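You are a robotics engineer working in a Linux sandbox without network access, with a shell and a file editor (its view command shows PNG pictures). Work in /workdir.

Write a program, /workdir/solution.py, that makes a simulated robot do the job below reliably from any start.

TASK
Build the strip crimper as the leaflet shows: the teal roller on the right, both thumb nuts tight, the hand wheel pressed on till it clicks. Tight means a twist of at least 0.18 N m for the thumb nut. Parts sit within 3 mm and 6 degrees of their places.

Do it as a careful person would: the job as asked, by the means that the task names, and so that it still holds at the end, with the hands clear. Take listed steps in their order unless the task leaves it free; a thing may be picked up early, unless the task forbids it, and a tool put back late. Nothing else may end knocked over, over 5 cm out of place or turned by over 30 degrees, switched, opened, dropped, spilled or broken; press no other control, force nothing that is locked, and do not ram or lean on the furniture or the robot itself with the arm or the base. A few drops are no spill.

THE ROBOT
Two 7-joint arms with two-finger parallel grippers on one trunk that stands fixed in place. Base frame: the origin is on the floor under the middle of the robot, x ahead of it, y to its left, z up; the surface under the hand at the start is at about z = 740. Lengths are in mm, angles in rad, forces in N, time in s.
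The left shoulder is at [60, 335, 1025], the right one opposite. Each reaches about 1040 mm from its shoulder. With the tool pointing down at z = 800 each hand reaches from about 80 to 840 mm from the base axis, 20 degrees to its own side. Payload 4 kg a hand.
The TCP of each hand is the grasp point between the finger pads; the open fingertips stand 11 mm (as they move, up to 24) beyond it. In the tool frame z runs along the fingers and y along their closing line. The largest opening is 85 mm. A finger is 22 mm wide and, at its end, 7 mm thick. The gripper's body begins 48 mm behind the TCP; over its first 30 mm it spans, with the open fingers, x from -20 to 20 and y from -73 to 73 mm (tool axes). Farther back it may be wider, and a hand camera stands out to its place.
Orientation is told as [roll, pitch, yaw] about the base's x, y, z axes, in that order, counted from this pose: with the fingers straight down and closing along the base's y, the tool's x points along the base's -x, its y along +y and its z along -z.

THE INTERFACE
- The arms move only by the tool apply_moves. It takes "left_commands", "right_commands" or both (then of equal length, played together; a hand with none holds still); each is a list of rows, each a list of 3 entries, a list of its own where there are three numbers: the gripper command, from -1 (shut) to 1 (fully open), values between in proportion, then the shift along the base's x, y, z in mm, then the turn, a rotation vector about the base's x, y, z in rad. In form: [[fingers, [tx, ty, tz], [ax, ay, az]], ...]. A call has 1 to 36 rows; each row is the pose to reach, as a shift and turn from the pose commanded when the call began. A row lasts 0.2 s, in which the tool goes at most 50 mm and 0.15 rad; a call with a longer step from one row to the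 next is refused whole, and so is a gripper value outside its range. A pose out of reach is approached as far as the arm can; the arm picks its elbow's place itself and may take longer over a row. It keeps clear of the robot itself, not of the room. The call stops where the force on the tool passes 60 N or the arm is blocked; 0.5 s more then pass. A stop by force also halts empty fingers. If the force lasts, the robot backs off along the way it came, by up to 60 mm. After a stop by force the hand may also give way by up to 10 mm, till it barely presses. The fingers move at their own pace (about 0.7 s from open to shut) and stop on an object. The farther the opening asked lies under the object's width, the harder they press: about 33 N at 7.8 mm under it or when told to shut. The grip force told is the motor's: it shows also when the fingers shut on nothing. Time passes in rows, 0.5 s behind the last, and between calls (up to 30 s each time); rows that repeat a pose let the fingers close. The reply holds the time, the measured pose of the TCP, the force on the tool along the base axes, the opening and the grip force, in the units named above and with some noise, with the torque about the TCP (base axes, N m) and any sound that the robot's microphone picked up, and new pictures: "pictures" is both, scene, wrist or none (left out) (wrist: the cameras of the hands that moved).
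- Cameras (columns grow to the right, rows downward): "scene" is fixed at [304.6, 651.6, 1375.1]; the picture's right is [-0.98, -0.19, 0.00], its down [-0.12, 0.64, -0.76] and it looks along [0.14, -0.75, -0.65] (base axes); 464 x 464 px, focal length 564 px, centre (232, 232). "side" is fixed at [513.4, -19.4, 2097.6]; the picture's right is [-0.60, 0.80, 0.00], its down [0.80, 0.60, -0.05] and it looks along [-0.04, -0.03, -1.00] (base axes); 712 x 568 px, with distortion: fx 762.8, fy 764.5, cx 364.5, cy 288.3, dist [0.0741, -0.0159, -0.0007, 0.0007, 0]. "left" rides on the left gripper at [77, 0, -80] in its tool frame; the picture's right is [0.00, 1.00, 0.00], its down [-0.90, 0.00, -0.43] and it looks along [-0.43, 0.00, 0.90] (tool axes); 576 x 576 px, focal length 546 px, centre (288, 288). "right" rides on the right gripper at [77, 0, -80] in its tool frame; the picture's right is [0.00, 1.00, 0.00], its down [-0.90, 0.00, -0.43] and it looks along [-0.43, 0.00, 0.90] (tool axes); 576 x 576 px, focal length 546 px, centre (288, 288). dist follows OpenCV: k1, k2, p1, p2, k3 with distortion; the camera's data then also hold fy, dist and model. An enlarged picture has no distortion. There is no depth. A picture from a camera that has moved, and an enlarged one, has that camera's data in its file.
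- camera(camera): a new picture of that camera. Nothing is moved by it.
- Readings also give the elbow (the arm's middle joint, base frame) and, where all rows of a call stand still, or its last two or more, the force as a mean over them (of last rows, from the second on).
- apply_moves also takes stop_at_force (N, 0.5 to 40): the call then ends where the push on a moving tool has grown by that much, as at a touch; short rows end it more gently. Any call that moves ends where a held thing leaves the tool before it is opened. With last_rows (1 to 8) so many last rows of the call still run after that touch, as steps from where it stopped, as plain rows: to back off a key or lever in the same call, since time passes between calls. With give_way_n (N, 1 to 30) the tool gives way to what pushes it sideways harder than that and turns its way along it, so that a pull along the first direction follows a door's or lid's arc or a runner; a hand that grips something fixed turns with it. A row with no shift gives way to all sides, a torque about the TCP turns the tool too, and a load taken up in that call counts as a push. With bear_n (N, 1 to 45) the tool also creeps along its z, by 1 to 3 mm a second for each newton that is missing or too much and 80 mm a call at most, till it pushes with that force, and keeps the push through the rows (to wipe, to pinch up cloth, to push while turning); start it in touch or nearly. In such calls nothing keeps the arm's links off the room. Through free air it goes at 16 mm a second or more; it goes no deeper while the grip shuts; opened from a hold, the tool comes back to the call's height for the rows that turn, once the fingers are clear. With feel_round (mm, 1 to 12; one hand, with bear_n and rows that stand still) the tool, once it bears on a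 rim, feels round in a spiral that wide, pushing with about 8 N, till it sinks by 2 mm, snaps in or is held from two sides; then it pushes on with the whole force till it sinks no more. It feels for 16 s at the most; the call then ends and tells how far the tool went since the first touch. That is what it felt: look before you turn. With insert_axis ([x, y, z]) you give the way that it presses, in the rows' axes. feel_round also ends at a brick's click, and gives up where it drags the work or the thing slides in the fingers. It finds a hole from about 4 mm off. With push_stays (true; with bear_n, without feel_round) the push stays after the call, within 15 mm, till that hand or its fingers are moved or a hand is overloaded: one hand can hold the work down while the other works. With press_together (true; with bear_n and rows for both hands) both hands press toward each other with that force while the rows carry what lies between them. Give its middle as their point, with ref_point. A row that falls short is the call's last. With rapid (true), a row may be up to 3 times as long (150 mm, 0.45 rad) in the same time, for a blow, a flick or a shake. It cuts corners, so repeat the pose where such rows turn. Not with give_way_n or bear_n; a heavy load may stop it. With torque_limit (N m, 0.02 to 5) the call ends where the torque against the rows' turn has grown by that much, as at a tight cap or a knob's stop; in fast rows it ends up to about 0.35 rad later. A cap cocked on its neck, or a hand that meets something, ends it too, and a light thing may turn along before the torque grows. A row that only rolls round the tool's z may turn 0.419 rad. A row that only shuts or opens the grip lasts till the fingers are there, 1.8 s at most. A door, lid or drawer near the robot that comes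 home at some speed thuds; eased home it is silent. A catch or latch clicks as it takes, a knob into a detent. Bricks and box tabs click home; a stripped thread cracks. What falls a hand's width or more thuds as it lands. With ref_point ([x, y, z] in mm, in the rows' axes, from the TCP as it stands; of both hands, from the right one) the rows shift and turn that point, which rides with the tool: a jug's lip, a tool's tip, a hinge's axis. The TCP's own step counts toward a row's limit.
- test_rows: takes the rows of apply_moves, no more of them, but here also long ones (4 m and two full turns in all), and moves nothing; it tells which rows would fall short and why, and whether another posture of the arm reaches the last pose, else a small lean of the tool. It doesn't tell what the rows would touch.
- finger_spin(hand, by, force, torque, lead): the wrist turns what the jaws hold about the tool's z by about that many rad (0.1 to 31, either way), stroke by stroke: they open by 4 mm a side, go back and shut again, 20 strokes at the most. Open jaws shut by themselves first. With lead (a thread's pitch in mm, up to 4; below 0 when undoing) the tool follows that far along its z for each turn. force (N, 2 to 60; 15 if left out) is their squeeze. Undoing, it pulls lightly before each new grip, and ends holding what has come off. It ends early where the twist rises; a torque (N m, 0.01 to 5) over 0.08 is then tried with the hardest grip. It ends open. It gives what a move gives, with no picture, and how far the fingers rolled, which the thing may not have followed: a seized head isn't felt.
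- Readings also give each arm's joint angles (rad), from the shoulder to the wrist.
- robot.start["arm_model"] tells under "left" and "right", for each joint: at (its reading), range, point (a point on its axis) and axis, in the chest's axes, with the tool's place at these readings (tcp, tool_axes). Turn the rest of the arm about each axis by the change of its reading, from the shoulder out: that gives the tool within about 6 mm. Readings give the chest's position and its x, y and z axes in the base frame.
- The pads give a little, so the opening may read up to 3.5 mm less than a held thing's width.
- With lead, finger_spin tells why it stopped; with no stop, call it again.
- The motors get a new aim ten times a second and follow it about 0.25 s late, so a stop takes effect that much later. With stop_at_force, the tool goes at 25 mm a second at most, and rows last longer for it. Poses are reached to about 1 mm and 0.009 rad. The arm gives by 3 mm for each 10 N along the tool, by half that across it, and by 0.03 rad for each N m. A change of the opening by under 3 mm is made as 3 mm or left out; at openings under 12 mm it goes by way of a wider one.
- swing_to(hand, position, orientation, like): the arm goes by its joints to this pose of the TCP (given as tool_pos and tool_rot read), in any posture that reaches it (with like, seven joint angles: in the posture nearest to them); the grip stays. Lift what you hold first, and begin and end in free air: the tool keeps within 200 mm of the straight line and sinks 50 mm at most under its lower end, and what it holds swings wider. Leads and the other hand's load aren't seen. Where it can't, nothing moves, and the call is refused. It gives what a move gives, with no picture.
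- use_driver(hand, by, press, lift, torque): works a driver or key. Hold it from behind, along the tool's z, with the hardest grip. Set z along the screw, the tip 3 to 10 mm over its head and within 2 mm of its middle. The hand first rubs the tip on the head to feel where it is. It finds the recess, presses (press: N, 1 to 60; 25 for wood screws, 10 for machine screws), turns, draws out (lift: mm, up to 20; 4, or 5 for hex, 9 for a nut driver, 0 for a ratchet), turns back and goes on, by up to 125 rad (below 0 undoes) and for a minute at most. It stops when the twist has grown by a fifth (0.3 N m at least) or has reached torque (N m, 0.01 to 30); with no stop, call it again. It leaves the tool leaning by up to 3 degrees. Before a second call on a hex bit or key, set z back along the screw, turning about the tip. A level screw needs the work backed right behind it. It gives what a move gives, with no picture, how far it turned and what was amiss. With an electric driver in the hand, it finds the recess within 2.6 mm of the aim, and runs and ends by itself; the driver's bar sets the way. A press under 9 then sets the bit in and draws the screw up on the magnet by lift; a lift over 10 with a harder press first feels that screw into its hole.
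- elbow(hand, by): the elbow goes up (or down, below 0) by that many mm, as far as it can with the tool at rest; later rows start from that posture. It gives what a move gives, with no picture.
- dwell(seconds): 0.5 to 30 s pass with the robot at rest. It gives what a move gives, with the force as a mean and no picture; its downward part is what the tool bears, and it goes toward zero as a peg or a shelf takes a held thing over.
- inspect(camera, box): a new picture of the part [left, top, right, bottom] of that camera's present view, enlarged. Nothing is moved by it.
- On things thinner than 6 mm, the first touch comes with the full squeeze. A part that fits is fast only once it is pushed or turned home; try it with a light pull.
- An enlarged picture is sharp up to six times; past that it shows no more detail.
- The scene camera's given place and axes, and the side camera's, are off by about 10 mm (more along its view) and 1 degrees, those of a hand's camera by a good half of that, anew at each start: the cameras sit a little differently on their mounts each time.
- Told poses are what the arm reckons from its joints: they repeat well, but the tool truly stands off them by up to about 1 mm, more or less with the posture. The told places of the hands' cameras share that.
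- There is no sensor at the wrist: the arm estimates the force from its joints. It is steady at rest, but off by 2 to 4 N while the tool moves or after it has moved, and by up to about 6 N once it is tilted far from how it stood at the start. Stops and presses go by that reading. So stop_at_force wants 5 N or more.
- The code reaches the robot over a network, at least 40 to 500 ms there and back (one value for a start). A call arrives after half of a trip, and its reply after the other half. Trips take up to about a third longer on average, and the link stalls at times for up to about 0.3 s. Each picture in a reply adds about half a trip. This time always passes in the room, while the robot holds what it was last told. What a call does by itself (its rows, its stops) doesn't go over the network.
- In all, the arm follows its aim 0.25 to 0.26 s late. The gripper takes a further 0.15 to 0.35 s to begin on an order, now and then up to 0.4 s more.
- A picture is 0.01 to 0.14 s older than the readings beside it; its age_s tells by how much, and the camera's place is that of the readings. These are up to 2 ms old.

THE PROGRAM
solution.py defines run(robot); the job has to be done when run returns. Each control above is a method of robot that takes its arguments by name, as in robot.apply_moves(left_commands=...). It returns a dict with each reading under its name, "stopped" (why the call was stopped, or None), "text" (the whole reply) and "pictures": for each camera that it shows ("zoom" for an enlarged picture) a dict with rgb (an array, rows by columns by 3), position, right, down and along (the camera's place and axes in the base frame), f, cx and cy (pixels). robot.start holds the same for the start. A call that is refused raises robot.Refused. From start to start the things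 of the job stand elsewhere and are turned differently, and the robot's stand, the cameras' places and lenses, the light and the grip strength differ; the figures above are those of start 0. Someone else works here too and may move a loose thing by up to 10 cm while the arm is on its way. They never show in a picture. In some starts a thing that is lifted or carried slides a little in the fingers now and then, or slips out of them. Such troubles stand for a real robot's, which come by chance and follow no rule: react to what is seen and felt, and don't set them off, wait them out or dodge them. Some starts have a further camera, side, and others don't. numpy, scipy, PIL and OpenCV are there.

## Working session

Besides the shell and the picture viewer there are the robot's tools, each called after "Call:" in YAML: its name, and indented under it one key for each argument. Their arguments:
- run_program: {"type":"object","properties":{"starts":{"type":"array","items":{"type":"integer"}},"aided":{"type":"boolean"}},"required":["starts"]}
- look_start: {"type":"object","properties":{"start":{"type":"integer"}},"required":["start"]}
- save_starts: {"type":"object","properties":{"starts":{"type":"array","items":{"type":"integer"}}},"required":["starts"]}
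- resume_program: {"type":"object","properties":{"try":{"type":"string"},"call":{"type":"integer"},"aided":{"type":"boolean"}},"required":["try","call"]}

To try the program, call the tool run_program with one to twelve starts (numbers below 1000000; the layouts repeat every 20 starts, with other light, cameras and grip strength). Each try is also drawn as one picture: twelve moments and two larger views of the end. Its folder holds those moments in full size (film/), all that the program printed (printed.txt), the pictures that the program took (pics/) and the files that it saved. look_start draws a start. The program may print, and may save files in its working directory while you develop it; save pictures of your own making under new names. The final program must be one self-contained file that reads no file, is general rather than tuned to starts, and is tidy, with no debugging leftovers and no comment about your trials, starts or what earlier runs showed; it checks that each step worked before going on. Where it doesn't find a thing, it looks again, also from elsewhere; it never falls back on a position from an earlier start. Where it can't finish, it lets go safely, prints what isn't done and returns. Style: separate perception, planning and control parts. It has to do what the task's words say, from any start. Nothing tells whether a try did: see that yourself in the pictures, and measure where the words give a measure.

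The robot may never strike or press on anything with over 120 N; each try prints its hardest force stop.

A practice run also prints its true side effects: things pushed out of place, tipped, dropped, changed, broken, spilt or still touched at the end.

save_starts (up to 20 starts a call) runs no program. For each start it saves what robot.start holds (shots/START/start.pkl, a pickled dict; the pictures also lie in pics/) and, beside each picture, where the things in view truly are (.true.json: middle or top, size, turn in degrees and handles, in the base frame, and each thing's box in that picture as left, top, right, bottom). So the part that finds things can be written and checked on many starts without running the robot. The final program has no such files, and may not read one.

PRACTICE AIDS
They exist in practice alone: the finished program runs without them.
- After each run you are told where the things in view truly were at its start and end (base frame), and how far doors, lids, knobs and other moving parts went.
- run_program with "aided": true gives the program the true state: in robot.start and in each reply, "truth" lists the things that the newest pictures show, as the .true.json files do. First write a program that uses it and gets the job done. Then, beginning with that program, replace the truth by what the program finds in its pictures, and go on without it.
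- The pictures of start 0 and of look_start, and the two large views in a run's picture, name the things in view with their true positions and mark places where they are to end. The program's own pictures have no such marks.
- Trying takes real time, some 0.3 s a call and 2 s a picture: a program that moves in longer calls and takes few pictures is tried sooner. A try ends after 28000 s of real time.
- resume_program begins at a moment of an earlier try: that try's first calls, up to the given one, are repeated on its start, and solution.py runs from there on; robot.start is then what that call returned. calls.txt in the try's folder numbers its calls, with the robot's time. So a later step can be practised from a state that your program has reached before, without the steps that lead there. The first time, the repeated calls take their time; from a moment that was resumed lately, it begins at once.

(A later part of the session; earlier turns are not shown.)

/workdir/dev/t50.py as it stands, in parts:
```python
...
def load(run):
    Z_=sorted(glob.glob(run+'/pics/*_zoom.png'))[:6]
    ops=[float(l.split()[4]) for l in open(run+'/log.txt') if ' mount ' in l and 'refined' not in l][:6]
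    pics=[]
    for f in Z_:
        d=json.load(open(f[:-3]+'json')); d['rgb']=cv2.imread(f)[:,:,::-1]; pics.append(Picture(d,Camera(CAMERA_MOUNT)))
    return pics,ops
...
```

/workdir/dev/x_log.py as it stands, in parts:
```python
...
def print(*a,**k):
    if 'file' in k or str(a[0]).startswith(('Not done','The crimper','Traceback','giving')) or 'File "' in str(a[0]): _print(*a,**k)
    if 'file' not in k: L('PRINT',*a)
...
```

View /workdir/runs/038_start103/film.png

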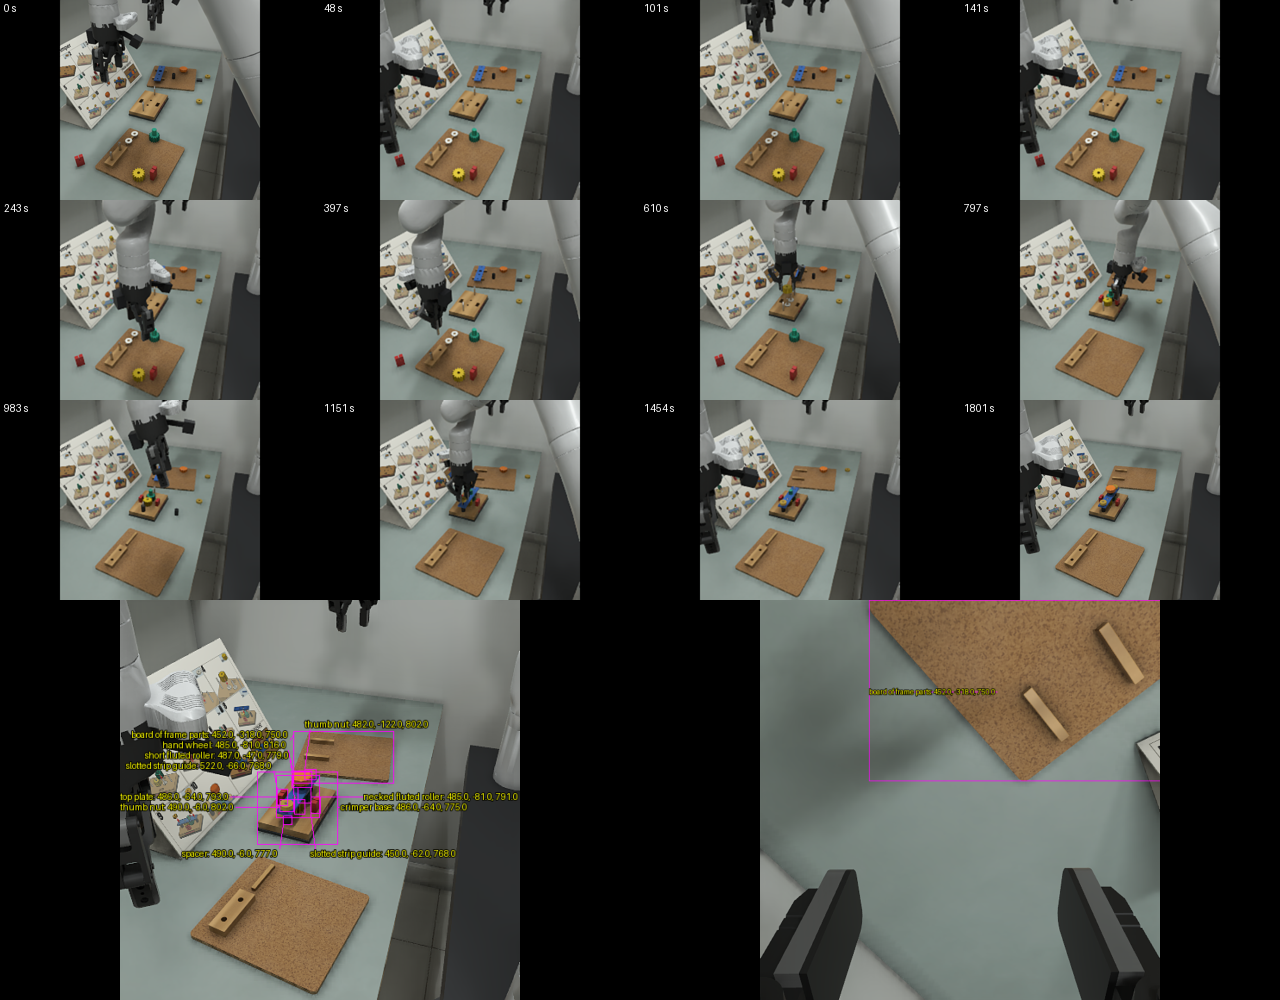

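```bash
cd /workdir; ls runs/038_start103 runs/038_start103/film; ls runs/038_start103/pics | tail -5; df -h /workdir | tail -1; du -sh runs
```

```text
runs/038_start103:
calls.txt
film
film.png
pics
printed.txt
solution.py

runs/038_start103/film:
00_0s.png
01_48s.png
02_101s.png
03_141s.png
04_243s.png
05_397s.png
06_610s.png
07_797s.png
08_983s.png
09_1151s.png
10_1454s.png
11_1801s.png
757_zoom.png
759_right.json
759_right.png
764_zoom.json
764_zoom.png
/dev/vda        252G   21G   61G  26% /
19G	runs
```

Call:
run_program:
  starts: [110,111,112,113,114,115,116,117,118,119]

```text
start 110: the program ran to its end; ended at 1537 s after 667 calls; force stops 0; side effects: none; picture: runs/039_start110/film.png
truly, at the start (base frame, mm): crimper base middle [510.0, -100.0, 775.0], turned -94.0 degrees; axle pin middle [554.0, 224.0, 772.0], turned -89.0 degrees; thick washer middle [556.0, 130.0, 758.0], turned -89.0 degrees; spacer middle [345.0, -170.0, 753.0], turned 132.0 degrees; slotted strip guide middle [414.0, 212.0, 767.0], turned -89.0 degrees; axle pin middle [555.0, 179.0, 772.0], turned -89.0 degrees; thick washer middle [556.0, 92.0, 758.0], turned -89.0 degrees; spacer middle [498.0, -312.0, 761.0], turned -93.0 degrees; slotted strip guide middle [342.0, 288.0, 759.0], turned 28.0 degrees; short fluted roller middle [739.0, 224.0, 751.0], turned -6.0 degrees; necked fluted roller middle [508.0, 102.0, 771.0], turned -13.0 degrees; top plate middle [568.0, -330.0, 762.0], turned -93.0 degrees; thumb nut middle [390.0, -252.0, 751.0], turned -158.0 degrees; thumb nut middle [339.0, -367.0, 746.0], turned -25.0 degrees; hand wheel middle [455.0, -383.0, 759.0], turned -93.0 degrees; board of frame parts middle [503.0, -327.0,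 750.0], turned -93.0 degrees
truly, at the end (base frame, mm): crimper base middle [509.0, -100.0, 775.0], turned -95.0 degrees; axle pin middle [510.0, -83.0, 773.0], turned -125.0 degrees; thick washer middle [510.0, -83.0, 766.0], turned -33.0 degrees; spacer middle [514.0, -42.0, 777.0], turned 125.0 degrees; slotted strip guide middle [544.0, -103.0, 768.0], turned -95.0 degrees; axle pin middle [507.0, -117.0, 773.0], turned -138.0 degrees; thick washer middle [507.0, -117.0, 766.0], turned -124.0 degrees; spacer middle [504.0, -158.0, 777.0], turned -59.0 degrees; slotted strip guide middle [472.0, -97.0, 768.0], turned -95.0 degrees; short fluted roller middle [510.0, -83.0, 779.0], turned 34.0 degrees; necked fluted roller middle [507.0, -116.0, 791.0], turned -59.0 degrees; top plate middle [509.0, -100.0, 793.0], turned -95.0 degrees; thumb nut middle [504.0, -158.0, 802.0], turned 122.0 degrees; thumb nut middle [514.0, -42.0, 802.0], turned -29.0 degrees; hand wheel middle [507.0, -116.0, 816.0], turned -45.0 degrees; board of frame parts middle [503.0, -327.0, 750.0], turned -93.0 degrees
right spacer: the spacer is no longer where it was
The crimper is built.

start 111: the program ran to its end; ended at 1720 s after 716 calls; force stops 0; side effects: none; picture: runs/039_start111/film.png
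truly, at the start (base frame, mm): crimper base middle [485.0, 33.0, 775.0], turned -100.0 degrees; axle pin middle [570.0, 340.0, 772.0], turned -90.0 degrees; thick washer middle [570.0, 246.0, 758.0], turned -90.0 degrees; spacer middle [377.0, -300.0, 748.0], turned 90.0 degrees; slotted strip guide middle [430.0, 330.0, 767.0], turned -90.0 degrees; axle pin middle [570.0, 295.0, 772.0], turned -90.0 degrees; thick washer middle [570.0, 208.0, 758.0], turned -90.0 degrees; spacer middle [495.0, -215.0, 761.0], turned -90.0 degrees; slotted strip guide middle [636.0, 255.0, 759.0], turned -124.0 degrees; short fluted roller middle [571.0, 432.0, 751.0], turned 146.0 degrees; necked fluted roller middle [517.0, 220.0, 771.0], turned 101.0 degrees; top plate middle [565.0, -230.0, 762.0], turned -90.0 degrees; thumb nut middle [357.0, -77.0, 746.0], turned 162.0 degrees; thumb nut middle [353.0, -172.0, 746.0], turned 77.0 degrees; hand wheel middle [455.0, -288.0, 759.0], turned -90.0 degrees; board of rollers middle [500.0, 280.0, 751.0], turned -90.0 degrees
truly, at the end (base frame, mm): crimper base middle [485.0, 34.0, 775.0], turned -100.0 degrees; axle pin middle [482.0, 17.0, 773.0], turned -130.0 degrees; thick washer middle [488.0, 50.0, 766.0], turned 141.0 degrees; spacer middle [475.0, -23.0, 777.0], turned 66.0 degrees; slotted strip guide middle [449.0, 40.0, 768.0], turned -100.0 degrees; axle pin middle [488.0, 51.0, 773.0], turned -160.0 degrees; thick washer middle [482.0, 17.0, 766.0], turned -147.0 degrees; spacer middle [494.0, 91.0, 777.0], turned -55.0 degrees; slotted strip guide middle [520.0, 27.0, 768.0], turned -100.0 degrees; short fluted roller middle [488.0, 50.0, 779.0], turned 56.0 degrees; necked fluted roller middle [483.0,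 17.0, 791.0], turned 8.0 degrees; top plate middle [485.0, 33.0, 793.0], turned -100.0 degrees; thumb nut middle [495.0, 91.0, 802.0], turned 171.0 degrees; thumb nut middle [475.0, -24.0, 802.0], turned 56.0 degrees; hand wheel middle [483.0, 17.0, 816.0], turned -50.0 degrees; board of rollers middle [500.0, 280.0, 751.0], turned -90.0 degrees
left axle pin: the pin is no longer where it was
right axle pin: the fingers met something beside the pin
The crimper is built.

start 112: the program ran to its end; ended at 1770 s after 651 calls; force stops 0; side effects: none; picture: runs/039_start112/film.png
truly, at the start (base frame, mm): crimper base middle [478.0, 16.0, 775.0], turned -87.0 degrees; axle pin middle [513.0, 324.0, 772.0], turned -92.0 degrees; thick washer middle [509.0, 230.0, 758.0], turned -92.0 degrees; spacer middle [285.0, -17.0, 753.0], turned -78.0 degrees; slotted strip guide middle [373.0, 319.0, 767.0], turned -92.0 degrees; axle pin middle [511.0, 279.0, 772.0], turned -92.0 degrees; thick washer middle [508.0, 192.0, 758.0], turned -92.0 degrees; spacer middle [445.0, -215.0, 761.0], turned -90.0 degrees; slotted strip guide middle [288.0, 297.0, 759.0], turned 52.0 degrees; short fluted roller middle [439.0, 419.0, 751.0], turned 5.0 degrees; necked fluted roller middle [424.0, 202.0, 771.0], turned 4.0 degrees; top plate middle [515.0, -230.0, 762.0], turned -90.0 degrees; thumb nut middle [286.0, -71.0, 746.0], turned 101.0 degrees; thumb nut middle [380.0, -224.0, 754.0], turned -90.0 degrees; hand wheel middle [405.0, -288.0, 759.0], turned -90.0 degrees; board of rollers middle [441.0, 267.0, 751.0], turned -92.0 degrees
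truly, at the end (base frame, mm): crimper base middle [478.0, 16.0, 775.0], turned -88.0 degrees; axle pin middle [477.0, 34.0, 773.0], turned -150.0 degrees; thick washer middle [479.0, -1.0, 766.0], turned -61.0 degrees; spacer middle [476.0, 74.0, 777.0], turned -75.0 degrees; slotted strip guide middle [514.0, 18.0, 768.0], turned -88.0 degrees; axle pin middle [479.0, -1.0, 773.0], turned -135.0 degrees; thick washer middle [478.0, 34.0, 766.0], turned -47.0 degrees; spacer middle [481.0, -41.0, 777.0], turned -43.0 degrees; slotted strip guide middle [442.0, 15.0, 768.0], turned -88.0 degrees; short fluted roller middle [478.0, 34.0, 779.0], turned -59.0 degrees; necked fluted roller middle [479.0, -1.0, 791.0], turned -58.0 degrees; top plate middle [478.0, 16.0, 793.0], turned -88.0 degrees; thumb nut middle [475.0, 74.0, 802.0], turned 104.0 degrees; thumb nut middle [480.0, -42.0, 802.0], turned -102.0 degrees; hand wheel middle [479.0, -1.0, 816.0], turned -77.0 degrees; board of rollers middle [441.0, 267.0, 751.0], turned -92.0 degrees
yellow roller: the yellow roller is no longer where it was
The crimper is built.

start 113: the program ran to its end; ended at 2078 s after 842 calls; force stops 0; side effects: none; picture: runs/039_start113/film.png
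truly, at the start (base frame, mm): crimper base middle [482.0, -46.0, 775.0], turned -101.0 degrees; axle pin middle [574.0, 231.0, 772.0], turned -92.0 degrees; thick washer middle [570.0, 138.0, 758.0], turned -92.0 degrees; spacer middle [684.0, -365.0, 753.0], turned 94.0 degrees; slotted strip guide middle [433.0, 227.0, 767.0], turned -92.0 degrees; axle pin middle [572.0, 186.0, 772.0], turned -92.0 degrees; thick washer middle [569.0, 100.0, 758.0], turned -92.0 degrees; spacer middle [495.0, -315.0, 761.0], turned -90.0 degrees; slotted strip guide middle [356.0, 154.0, 746.0], turned -95.0 degrees; short fluted roller middle [461.0, 357.0, 751.0], turned -48.0 degrees; necked fluted roller middle [523.0, 117.0, 771.0], turned 176.0 degrees; top plate middle [565.0, -330.0, 762.0], turned -90.0 degrees; thumb nut middle [382.0, -283.0, 750.0], turned 145.0 degrees; thumb nut middle [430.0, -324.0, 754.0], turned -90.0 degrees; hand wheel middle [455.0, -388.0, 759.0], turned -90.0 degrees; board of rollers middle [501.0, 174.0, 751.0], turned -92.0 degrees
truly, at the end (base frame, mm): crimper base middle [482.0, -46.0, 775.0], turned -101.0 degrees; axle pin middle [479.0, -62.0, 773.0], turned -134.0 degrees; thick washer middle [485.0, -29.0, 766.0], turned -160.0 degrees; spacer middle [471.0, -103.0, 777.0], turned -140.0 degrees; slotted strip guide middle [518.0, -53.0, 768.0], turned -101.0 degrees; axle pin middle [485.0, -29.0, 773.0], turned -148.0 degrees; thick washer middle [479.0, -63.0, 766.0], turned -67.0 degrees; spacer middle [493.0, 11.0, 777.0], turned -27.0 degrees; slotted strip guide middle [447.0, -39.0, 768.0], turned -101.0 degrees; short fluted roller middle [485.0, -29.0, 779.0], turned -127.0 degrees; necked fluted roller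 middle [479.0, -62.0, 791.0], turned 118.0 degrees; top plate middle [482.0, -45.0, 793.0], turned -101.0 degrees; thumb nut middle [471.0, -103.0, 802.0], turned -100.0 degrees; thumb nut middle [494.0, 11.0, 802.0], turned -83.0 degrees; hand wheel middle [479.0, -62.0, 816.0], turned -51.0 degrees; board of frame parts middle [500.0, -330.0, 750.0], turned -90.0 degrees
left washer: the fingers missed the washer
left washer: the left arm was stopped: stopped in row 11 (left hand): the held thing left the tool; the commanded pose is now the measured one
near strip guide: the guide is no longer where it was
The crimper is built.

start 114: the program ran to its end; ended at 1654 s after 623 calls; force stops 0; side effects: none; picture: runs/039_start114/film.png
truly, at the start (base frame, mm): crimper base middle [570.0, -23.0, 775.0], turned -80.0 degrees; axle pin middle [624.0, 270.0, 772.0], turned -91.0 degrees; thick washer middle [622.0, 176.0, 758.0], turned -91.0 degrees; spacer middle [505.0, -413.0, 753.0], turned 79.0 degrees; slotted strip guide middle [484.0, 263.0, 767.0], turned -91.0 degrees; axle pin middle [623.0, 225.0, 772.0], turned -91.0 degrees; thick washer middle [622.0, 138.0, 758.0], turned -91.0 degrees; spacer middle [545.0, -265.0, 761.0], turned -90.0 degrees; slotted strip guide middle [409.0, 244.0, 759.0], turned -97.0 degrees; short fluted roller middle [558.0, 379.0, 751.0], turned -110.0 degrees; necked fluted roller middle [558.0, 145.0, 771.0], turned 30.0 degrees; top plate middle [615.0, -280.0, 762.0], turned -90.0 degrees; thumb nut middle [390.0, -213.0, 746.0], turned 102.0 degrees; thumb nut middle [480.0, -274.0, 754.0], turned -90.0 degrees; hand wheel middle [505.0, -338.0, 759.0], turned -90.0 degrees; board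 of rollers middle [553.0, 212.0, 751.0], turned -91.0 degrees
truly, at the end (base frame, mm): crimper base middle [570.0, -23.0, 775.0], turned -80.0 degrees; thick washer middle [567.0, -5.0, 766.0], turned -35.0 degrees; spacer middle [580.0, -80.0, 777.0], turned 170.0 degrees; slotted strip guide middle [606.0, -16.0, 768.0], turned -80.0 degrees; axle pin middle [567.0, -5.0, 773.0], turned -113.0 degrees; thick washer middle [574.0, -40.0, 766.0], turned -52.0 degrees; spacer middle [560.0, 35.0, 777.0], turned -35.0 degrees; slotted strip guide middle [535.0, -29.0, 768.0], turned -80.0 degrees; short fluted roller middle [567.0, -5.0, 779.0], turned -156.0 degrees; necked fluted roller middle [573.0, -40.0, 791.0], turned -23.0 degrees; top plate middle [570.0, -23.0, 793.0], turned -80.0 degrees; thumb nut middle [580.0, -80.0, 802.0], turned 69.0 degrees; thumb nut middle [560.0, 35.0, 802.0], turned -92.0 degrees; hand wheel middle [573.0, -40.0, 816.0], turned -70.0 degrees; board of frame parts middle [550.0, -280.0, 750.0], turned -90.0 degrees; board of rollers middle [553.0, 212.0, 751.0], turned -91.0 degrees
right spacer: the spacer is no longer where it was
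The crimper is built.

start 115: the program ran to its end; ended at 1663 s after 696 calls; force stops 0; side effects: none; picture: runs/039_start115/film.png
truly, at the start (base frame, mm): crimper base middle [471.0, -55.0, 775.0], turned -128.0 degrees; axle pin middle [523.0, 254.0, 772.0], turned -78.0 degrees; thick washer middle [542.0, 162.0, 758.0], turned -78.0 degrees; spacer middle [404.0, -482.0, 753.0], turned -16.0 degrees; slotted strip guide middle [387.0, 216.0, 767.0], turned -78.0 degrees; axle pin middle [532.0, 210.0, 772.0], turned -78.0 degrees; thick washer middle [549.0, 125.0, 758.0], turned -78.0 degrees; spacer middle [445.0, -315.0, 761.0], turned -90.0 degrees; slotted strip guide middle [359.0, 294.0, 746.0], turned -20.0 degrees; short fluted roller middle [436.0, 230.0, 759.0], turned 5.0 degrees; necked fluted roller middle [469.0, 86.0, 771.0], turned -153.0 degrees; top plate middle [515.0, -330.0, 762.0], turned -90.0 degrees; thumb nut middle [320.0, -247.0, 746.0], turned -56.0 degrees; thumb nut middle [294.0, -307.0, 746.0], turned 155.0 degrees; hand wheel middle [305.0, -384.0, 751.0], turned -50.0 degrees; board of frame parts middle [450.0, -330.0, 750.0], turned -90.0 degrees
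truly, at the end (base frame, mm): crimper base middle [471.0, -55.0, 775.0], turned -128.0 degrees; axle pin middle [460.0, -68.0, 773.0], turned -54.0 degrees; thick washer middle [460.0, -69.0, 766.0], turned -101.0 degrees; spacer middle [435.0, -101.0, 777.0], turned 79.0 degrees; slotted strip guide middle [499.0, -78.0, 768.0], turned -128.0 degrees; axle pin middle [481.0, -42.0, 773.0], turned -101.0 degrees; thick washer middle [481.0, -42.0, 766.0], turned -86.0 degrees; spacer middle [507.0, -10.0, 777.0], turned -23.0 degrees; slotted strip guide middle [443.0, -33.0, 768.0], turned 52.0 degrees; short fluted roller middle [481.0, -41.0, 779.0], turned -102.0 degrees; necked fluted roller middle [461.0, -68.0, 791.0], turned 116.0 degrees; top plate middle [471.0, -55.0, 793.0], turned -128.0 degrees; thumb nut middle [506.0, -10.0, 802.0], turned -117.0 degrees; thumb nut middle [435.0, -101.0, 802.0], turned 166.0 degrees; hand wheel middle [461.0, -68.0, 816.0], turned -38.0 degrees; board of frame parts middle [450.0, -330.0, 750.0], turned -90.0 degrees
hand wheel: the wheel is no longer where it was
The crimper is built.

start 116: the program ran to its end; ended at 1576 s after 635 calls; force stops 0; side effects: none; picture: runs/039_start116/film.png
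truly, at the start (base frame, mm): crimper base middle [435.0, -27.0, 775.0], turned -113.0 degrees; axle pin middle [503.0, 284.0, 772.0], turned -86.0 degrees; thick washer middle [509.0, 190.0, 758.0], turned -86.0 degrees; spacer middle [297.0, -256.0, 753.0], turned 79.0 degrees; slotted strip guide middle [364.0, 265.0, 767.0], turned -86.0 degrees; axle pin middle [506.0, 239.0, 772.0], turned -86.0 degrees; thick washer middle [512.0, 152.0, 758.0], turned -86.0 degrees; spacer middle [445.0, -265.0, 761.0], turned -90.0 degrees; slotted strip guide middle [338.0, 376.0, 759.0], turned 31.0 degrees; short fluted roller middle [420.0, 281.0, 759.0], turned 91.0 degrees; necked fluted roller middle [423.0, 158.0, 771.0], turned -163.0 degrees; top plate middle [515.0, -280.0, 762.0], turned -90.0 degrees; thumb nut middle [380.0, -218.0, 754.0], turned -90.0 degrees; thumb nut middle [303.0, -204.0, 746.0], turned 127.0 degrees; hand wheel middle [405.0, -338.0, 759.0], turned -90.0 degrees; board of frame parts middle [450.0, -280.0, 750.0], turned -90.0 degrees
truly, at the end (base frame, mm): crimper base middle [436.0, -28.0, 775.0], turned -113.0 degrees; thick washer middle [429.0, -44.0, 766.0], turned -80.0 degrees; spacer middle [414.0, -81.0, 777.0], turned 0.0 degrees; slotted strip guide middle [469.0, -41.0, 768.0], turned -113.0 degrees; axle pin middle [442.0, -11.0, 773.0], turned -156.0 degrees; thick washer middle [442.0, -11.0, 766.0], turned -78.0 degrees; spacer middle [459.0, 26.0, 777.0], turned -53.0 degrees; slotted strip guide middle [403.0, -14.0, 768.0], turned -113.0 degrees; short fluted roller middle [443.0, -11.0, 779.0], turned 16.0 degrees; necked fluted roller middle [429.0, -43.0, 791.0], turned -152.0 degrees; top plate middle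 [436.0, -27.0, 793.0], turned -113.0 degrees; thumb nut middle [458.0, 26.0, 802.0], turned -94.0 degrees; thumb nut middle [413.0, -81.0, 802.0], turned 93.0 degrees; hand wheel middle [429.0, -43.0, 816.0], turned -23.0 degrees; board of frame parts middle [450.0, -280.0, 750.0], turned -90.0 degrees; board of rollers middle [437.0, 220.0, 751.0], turned -86.0 degrees
right spacer: the spacer is no longer where it was
The crimper is built.

start 117: the program ran to its end; ended at 1613 s after 692 calls; force stops 0; side effects: none; picture: runs/039_start117/film.png
truly, at the start (base frame, mm): crimper base middle [409.0, -70.0, 775.0], turned -97.0 degrees; axle pin middle [470.0, 227.0, 772.0], turned -94.0 degrees; thick washer middle [463.0, 133.0, 758.0], turned -94.0 degrees; spacer middle [567.0, -319.0, 753.0], turned 159.0 degrees; slotted strip guide middle [330.0, 227.0, 767.0], turned -94.0 degrees; axle pin middle [467.0, 182.0, 772.0], turned -94.0 degrees; thick washer middle [460.0, 95.0, 758.0], turned -94.0 degrees; spacer middle [395.0, -315.0, 761.0], turned -90.0 degrees; slotted strip guide middle [246.0, 160.0, 759.0], turned 146.0 degrees; short fluted roller middle [495.0, 273.0, 757.0], turned 77.0 degrees; necked fluted roller middle [381.0, 216.0, 771.0], turned 102.0 degrees; top plate middle [465.0, -330.0, 762.0], turned -90.0 degrees; thumb nut middle [330.0, -268.0, 754.0], turned -90.0 degrees; thumb nut middle [248.0, -287.0, 746.0], turned -51.0 degrees; hand wheel middle [355.0, -388.0, 759.0], turned -90.0 degrees; crimper leaflet middle [656.0, -43.0, 873.0], turned -81.0 degrees
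truly, at the end (base frame, mm): crimper base middle [408.0, -71.0, 775.0], turned -96.0 degrees; axle pin middle [406.0, -88.0, 773.0], turned -147.0 degrees; thick washer middle [406.0, -88.0, 766.0], turned -73.0 degrees; slotted strip guide middle [373.0, -67.0, 768.0], turned -97.0 degrees; axle pin middle [410.0, -53.0, 773.0], turned -146.0 degrees; thick washer middle [410.0, -53.0, 766.0], turned -56.0 degrees; spacer middle [402.0, -128.0, 777.0], turned -37.0 degrees; slotted strip guide middle [444.0, -75.0, 768.0], turned 84.0 degrees; short fluted roller middle [410.0, -53.0, 779.0], turned -70.0 degrees; necked fluted roller middle [407.0, -87.0, 791.0], turned 43.0 degrees; top plate middle [409.0, -71.0, 793.0], turned -96.0 degrees; thumb nut middle [415.0, -13.0, 802.0], turned -95.0 degrees; thumb nut middle [402.0, -128.0, 802.0], turned -47.0 degrees; hand wheel middle [407.0, -87.0, 816.0], turned -47.0 degrees; board of frame parts middle [400.0, -330.0, 750.0], turned -90.0 degrees; board of rollers middle [396.0, 172.0, 751.0], turned -94.0 degrees
top plate: the right arm was stopped: stopped in row 6 (right hand): the held thing left the tool; the commanded pose is now the measured one
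right thumb nut: the nut is no longer where it was
The crimper is built.

start 118: the program ran to its end; ended at 1582 s after 603 calls; force stops 0; side effects: none; picture: runs/039_start118/film.png
truly, at the start (base frame, mm): crimper base middle [455.0, -14.0, 775.0], turned -73.0 degrees; axle pin middle [520.0, 279.0, 772.0], turned -97.0 degrees; thick washer middle [509.0, 186.0, 758.0], turned -97.0 degrees; spacer middle [295.0, -3.0, 753.0], turned -29.0 degrees; slotted strip guide middle [380.0, 286.0, 767.0], turned -97.0 degrees; axle pin middle [515.0, 235.0, 772.0], turned -97.0 degrees; thick washer middle [505.0, 148.0, 758.0], turned -97.0 degrees; spacer middle [445.0, -258.0, 761.0], turned -90.0 degrees; slotted strip guide middle [293.0, 291.0, 759.0], turned 46.0 degrees; short fluted roller middle [662.0, 248.0, 751.0], turned 65.0 degrees; necked fluted roller middle [431.0, 195.0, 771.0], turned -154.0 degrees; top plate middle [515.0, -272.0, 762.0], turned -90.0 degrees; thumb nut middle [295.0, -168.0, 746.0], turned -141.0 degrees; thumb nut middle [333.0, -253.0, 751.0], turned -135.0 degrees; hand wheel middle [406.0, -331.0, 759.0], turned -90.0 degrees; board of frame parts middle [450.0, -273.0, 750.0], turned -90.0 degrees
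truly, at the end (base frame, mm): crimper base middle [455.0, -14.0, 775.0], turned -73.0 degrees; axle pin middle [460.0, -30.0, 773.0], turned -140.0 degrees; thick washer middle [461.0, -31.0, 766.0], turned -51.0 degrees; spacer middle [439.0, 41.0, 777.0], turned -26.0 degrees; slotted strip guide middle [490.0, -4.0, 768.0], turned -73.0 degrees; axle pin middle [451.0, 3.0, 773.0], turned -126.0 degrees; thick washer middle [450.0, 3.0, 766.0], turned -51.0 degrees; spacer middle [472.0, -69.0, 777.0], turned 0.0 degrees; slotted strip guide middle [421.0, -25.0, 768.0], turned -73.0 degrees; short fluted roller middle [450.0, 3.0, 779.0], turned -48.0 degrees; necked fluted roller middle [461.0, -30.0, 791.0], turned 170.0 degrees; top plate middle [456.0, -13.0, 793.0], turned -73.0 degrees; thumb nut middle [439.0, 42.0, 802.0], turned -154.0 degrees; thumb nut middle [472.0, -70.0, 802.0], turned 146.0 degrees; hand wheel middle [461.0, -30.0, 816.0], turned -64.0 degrees; board of frame parts middle [450.0, -273.0, 750.0], turned -90.0 degrees
The crimper is built.

start 119: the program ran to its end; ended at 1692 s after 662 calls; force stops 0; side effects: none; picture: runs/039_start119/film.png
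truly, at the start (base frame, mm): crimper base middle [387.0, 5.0, 775.0], turned -98.0 degrees; axle pin middle [476.0, 354.0, 772.0], turned -89.0 degrees; thick washer middle [478.0, 260.0, 758.0], turned -89.0 degrees; spacer middle [236.0, -122.0, 753.0], turned 86.0 degrees; slotted strip guide middle [336.0, 341.0, 767.0], turned -89.0 degrees; axle pin middle [477.0, 309.0, 772.0], turned -89.0 degrees; thick washer middle [479.0, 222.0, 758.0], turned -89.0 degrees; spacer middle [395.0, -215.0, 761.0], turned -90.0 degrees; slotted strip guide middle [248.0, 420.0, 759.0], turned -39.0 degrees; short fluted roller middle [336.0, 279.0, 759.0], turned 124.0 degrees; necked fluted roller middle [414.0, 215.0, 771.0], turned 23.0 degrees; top plate middle [465.0, -230.0, 762.0], turned -90.0 degrees; thumb nut middle [258.0, -171.0, 746.0], turned 3.0 degrees; thumb nut middle [257.0, -292.0, 746.0], turned -135.0 degrees; hand wheel middle [355.0, -288.0, 759.0], turned -90.0 degrees; board of frame parts middle [400.0, -230.0, 750.0], turned -90.0 degrees
truly, at the end (base frame, mm): crimper base middle [387.0, 5.0, 775.0], turned -98.0 degrees; axle pin middle [384.0, -12.0, 773.0], turned -141.0 degrees; thick washer middle [390.0, 22.0, 766.0], turned -51.0 degrees; spacer middle [395.0, 62.0, 777.0], turned 96.0 degrees; slotted strip guide middle [422.0, 0.0, 768.0], turned -98.0 degrees; axle pin middle [389.0, 22.0, 773.0], turned -157.0 degrees; thick washer middle [384.0, -12.0, 766.0], turned -67.0 degrees; spacer middle [378.0, -52.0, 777.0], turned -112.0 degrees; slotted strip guide middle [351.0, 11.0, 768.0], turned 82.0 degrees; short fluted roller middle [389.0, 22.0, 779.0], turned 56.0 degrees; necked fluted roller middle [384.0, -12.0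, 791.0], turned -35.0 degrees; top plate middle [386.0, 5.0, 793.0], turned -98.0 degrees; thumb nut middle [395.0, 62.0, 802.0], turned -28.0 degrees; thumb nut middle [379.0, -52.0, 802.0], turned -153.0 degrees; hand wheel middle [384.0, -12.0, 816.0], turned -48.0 degrees; board of rollers middle [407.0, 292.0, 751.0], turned -89.0 degrees
yellow roller: the yellow roller is no longer where it was
The crimper is built.
```

```bash
cd /workdir; cat > dev/t57.py <<'E'
import glob,json,cv2,numpy as np,sys
def shots(run,pt,zlo,zhi):
    out=[]
    for f in sorted(glob.glob(f'runs/{run}/pics/*_zoom.json'),key=lambda f:int(f.split('/')[-1].split('_')[0])):
        d=json.load(open(f)); e=np.array(d['position']); R=np.array([d['right'],d['down'],d['along']]); l=R@(np.array(pt)-e)
        u=np.array([d['cx'],d['cy']])+d['f']*l[:2]/l[2]
        if l[2]>0 and np.linalg.norm(u-288)<70: out.append(f[:-5]+'.png')
    return out
rows=[]
for run,pt,pick in (('039_start114',(573,-40,773),slice(0,8)),('039_start116',(429,-43,773),slice(0,8)),('039_start117',(415,-13,777),slice(0,8))):
    fs=shots(run,pt,0,0); print(run,[f.split('/')[-1][:-9] for f in fs])
    ims=[cv2.resize(cv2.imread(f),(250,250),interpolation=cv2.INTER_AREA) for f in (fs[:6] if run[-1]!='7' else fs[-6:])]
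    ims+=[np.zeros((250,250,3),np.uint8)]*(6-len(ims)); rows.append(np.hstack(ims))
cv2.imwrite('dev/m.png',np.vstack(rows))
E
python dev/t57.py
```

```text
039_start114 ['277', '329', '383', '395', '557', '561', '572']
039_start116 ['259', '267', '317', '372', '561', '565', '572']
039_start117 ['467', '470', '472', '623']
```

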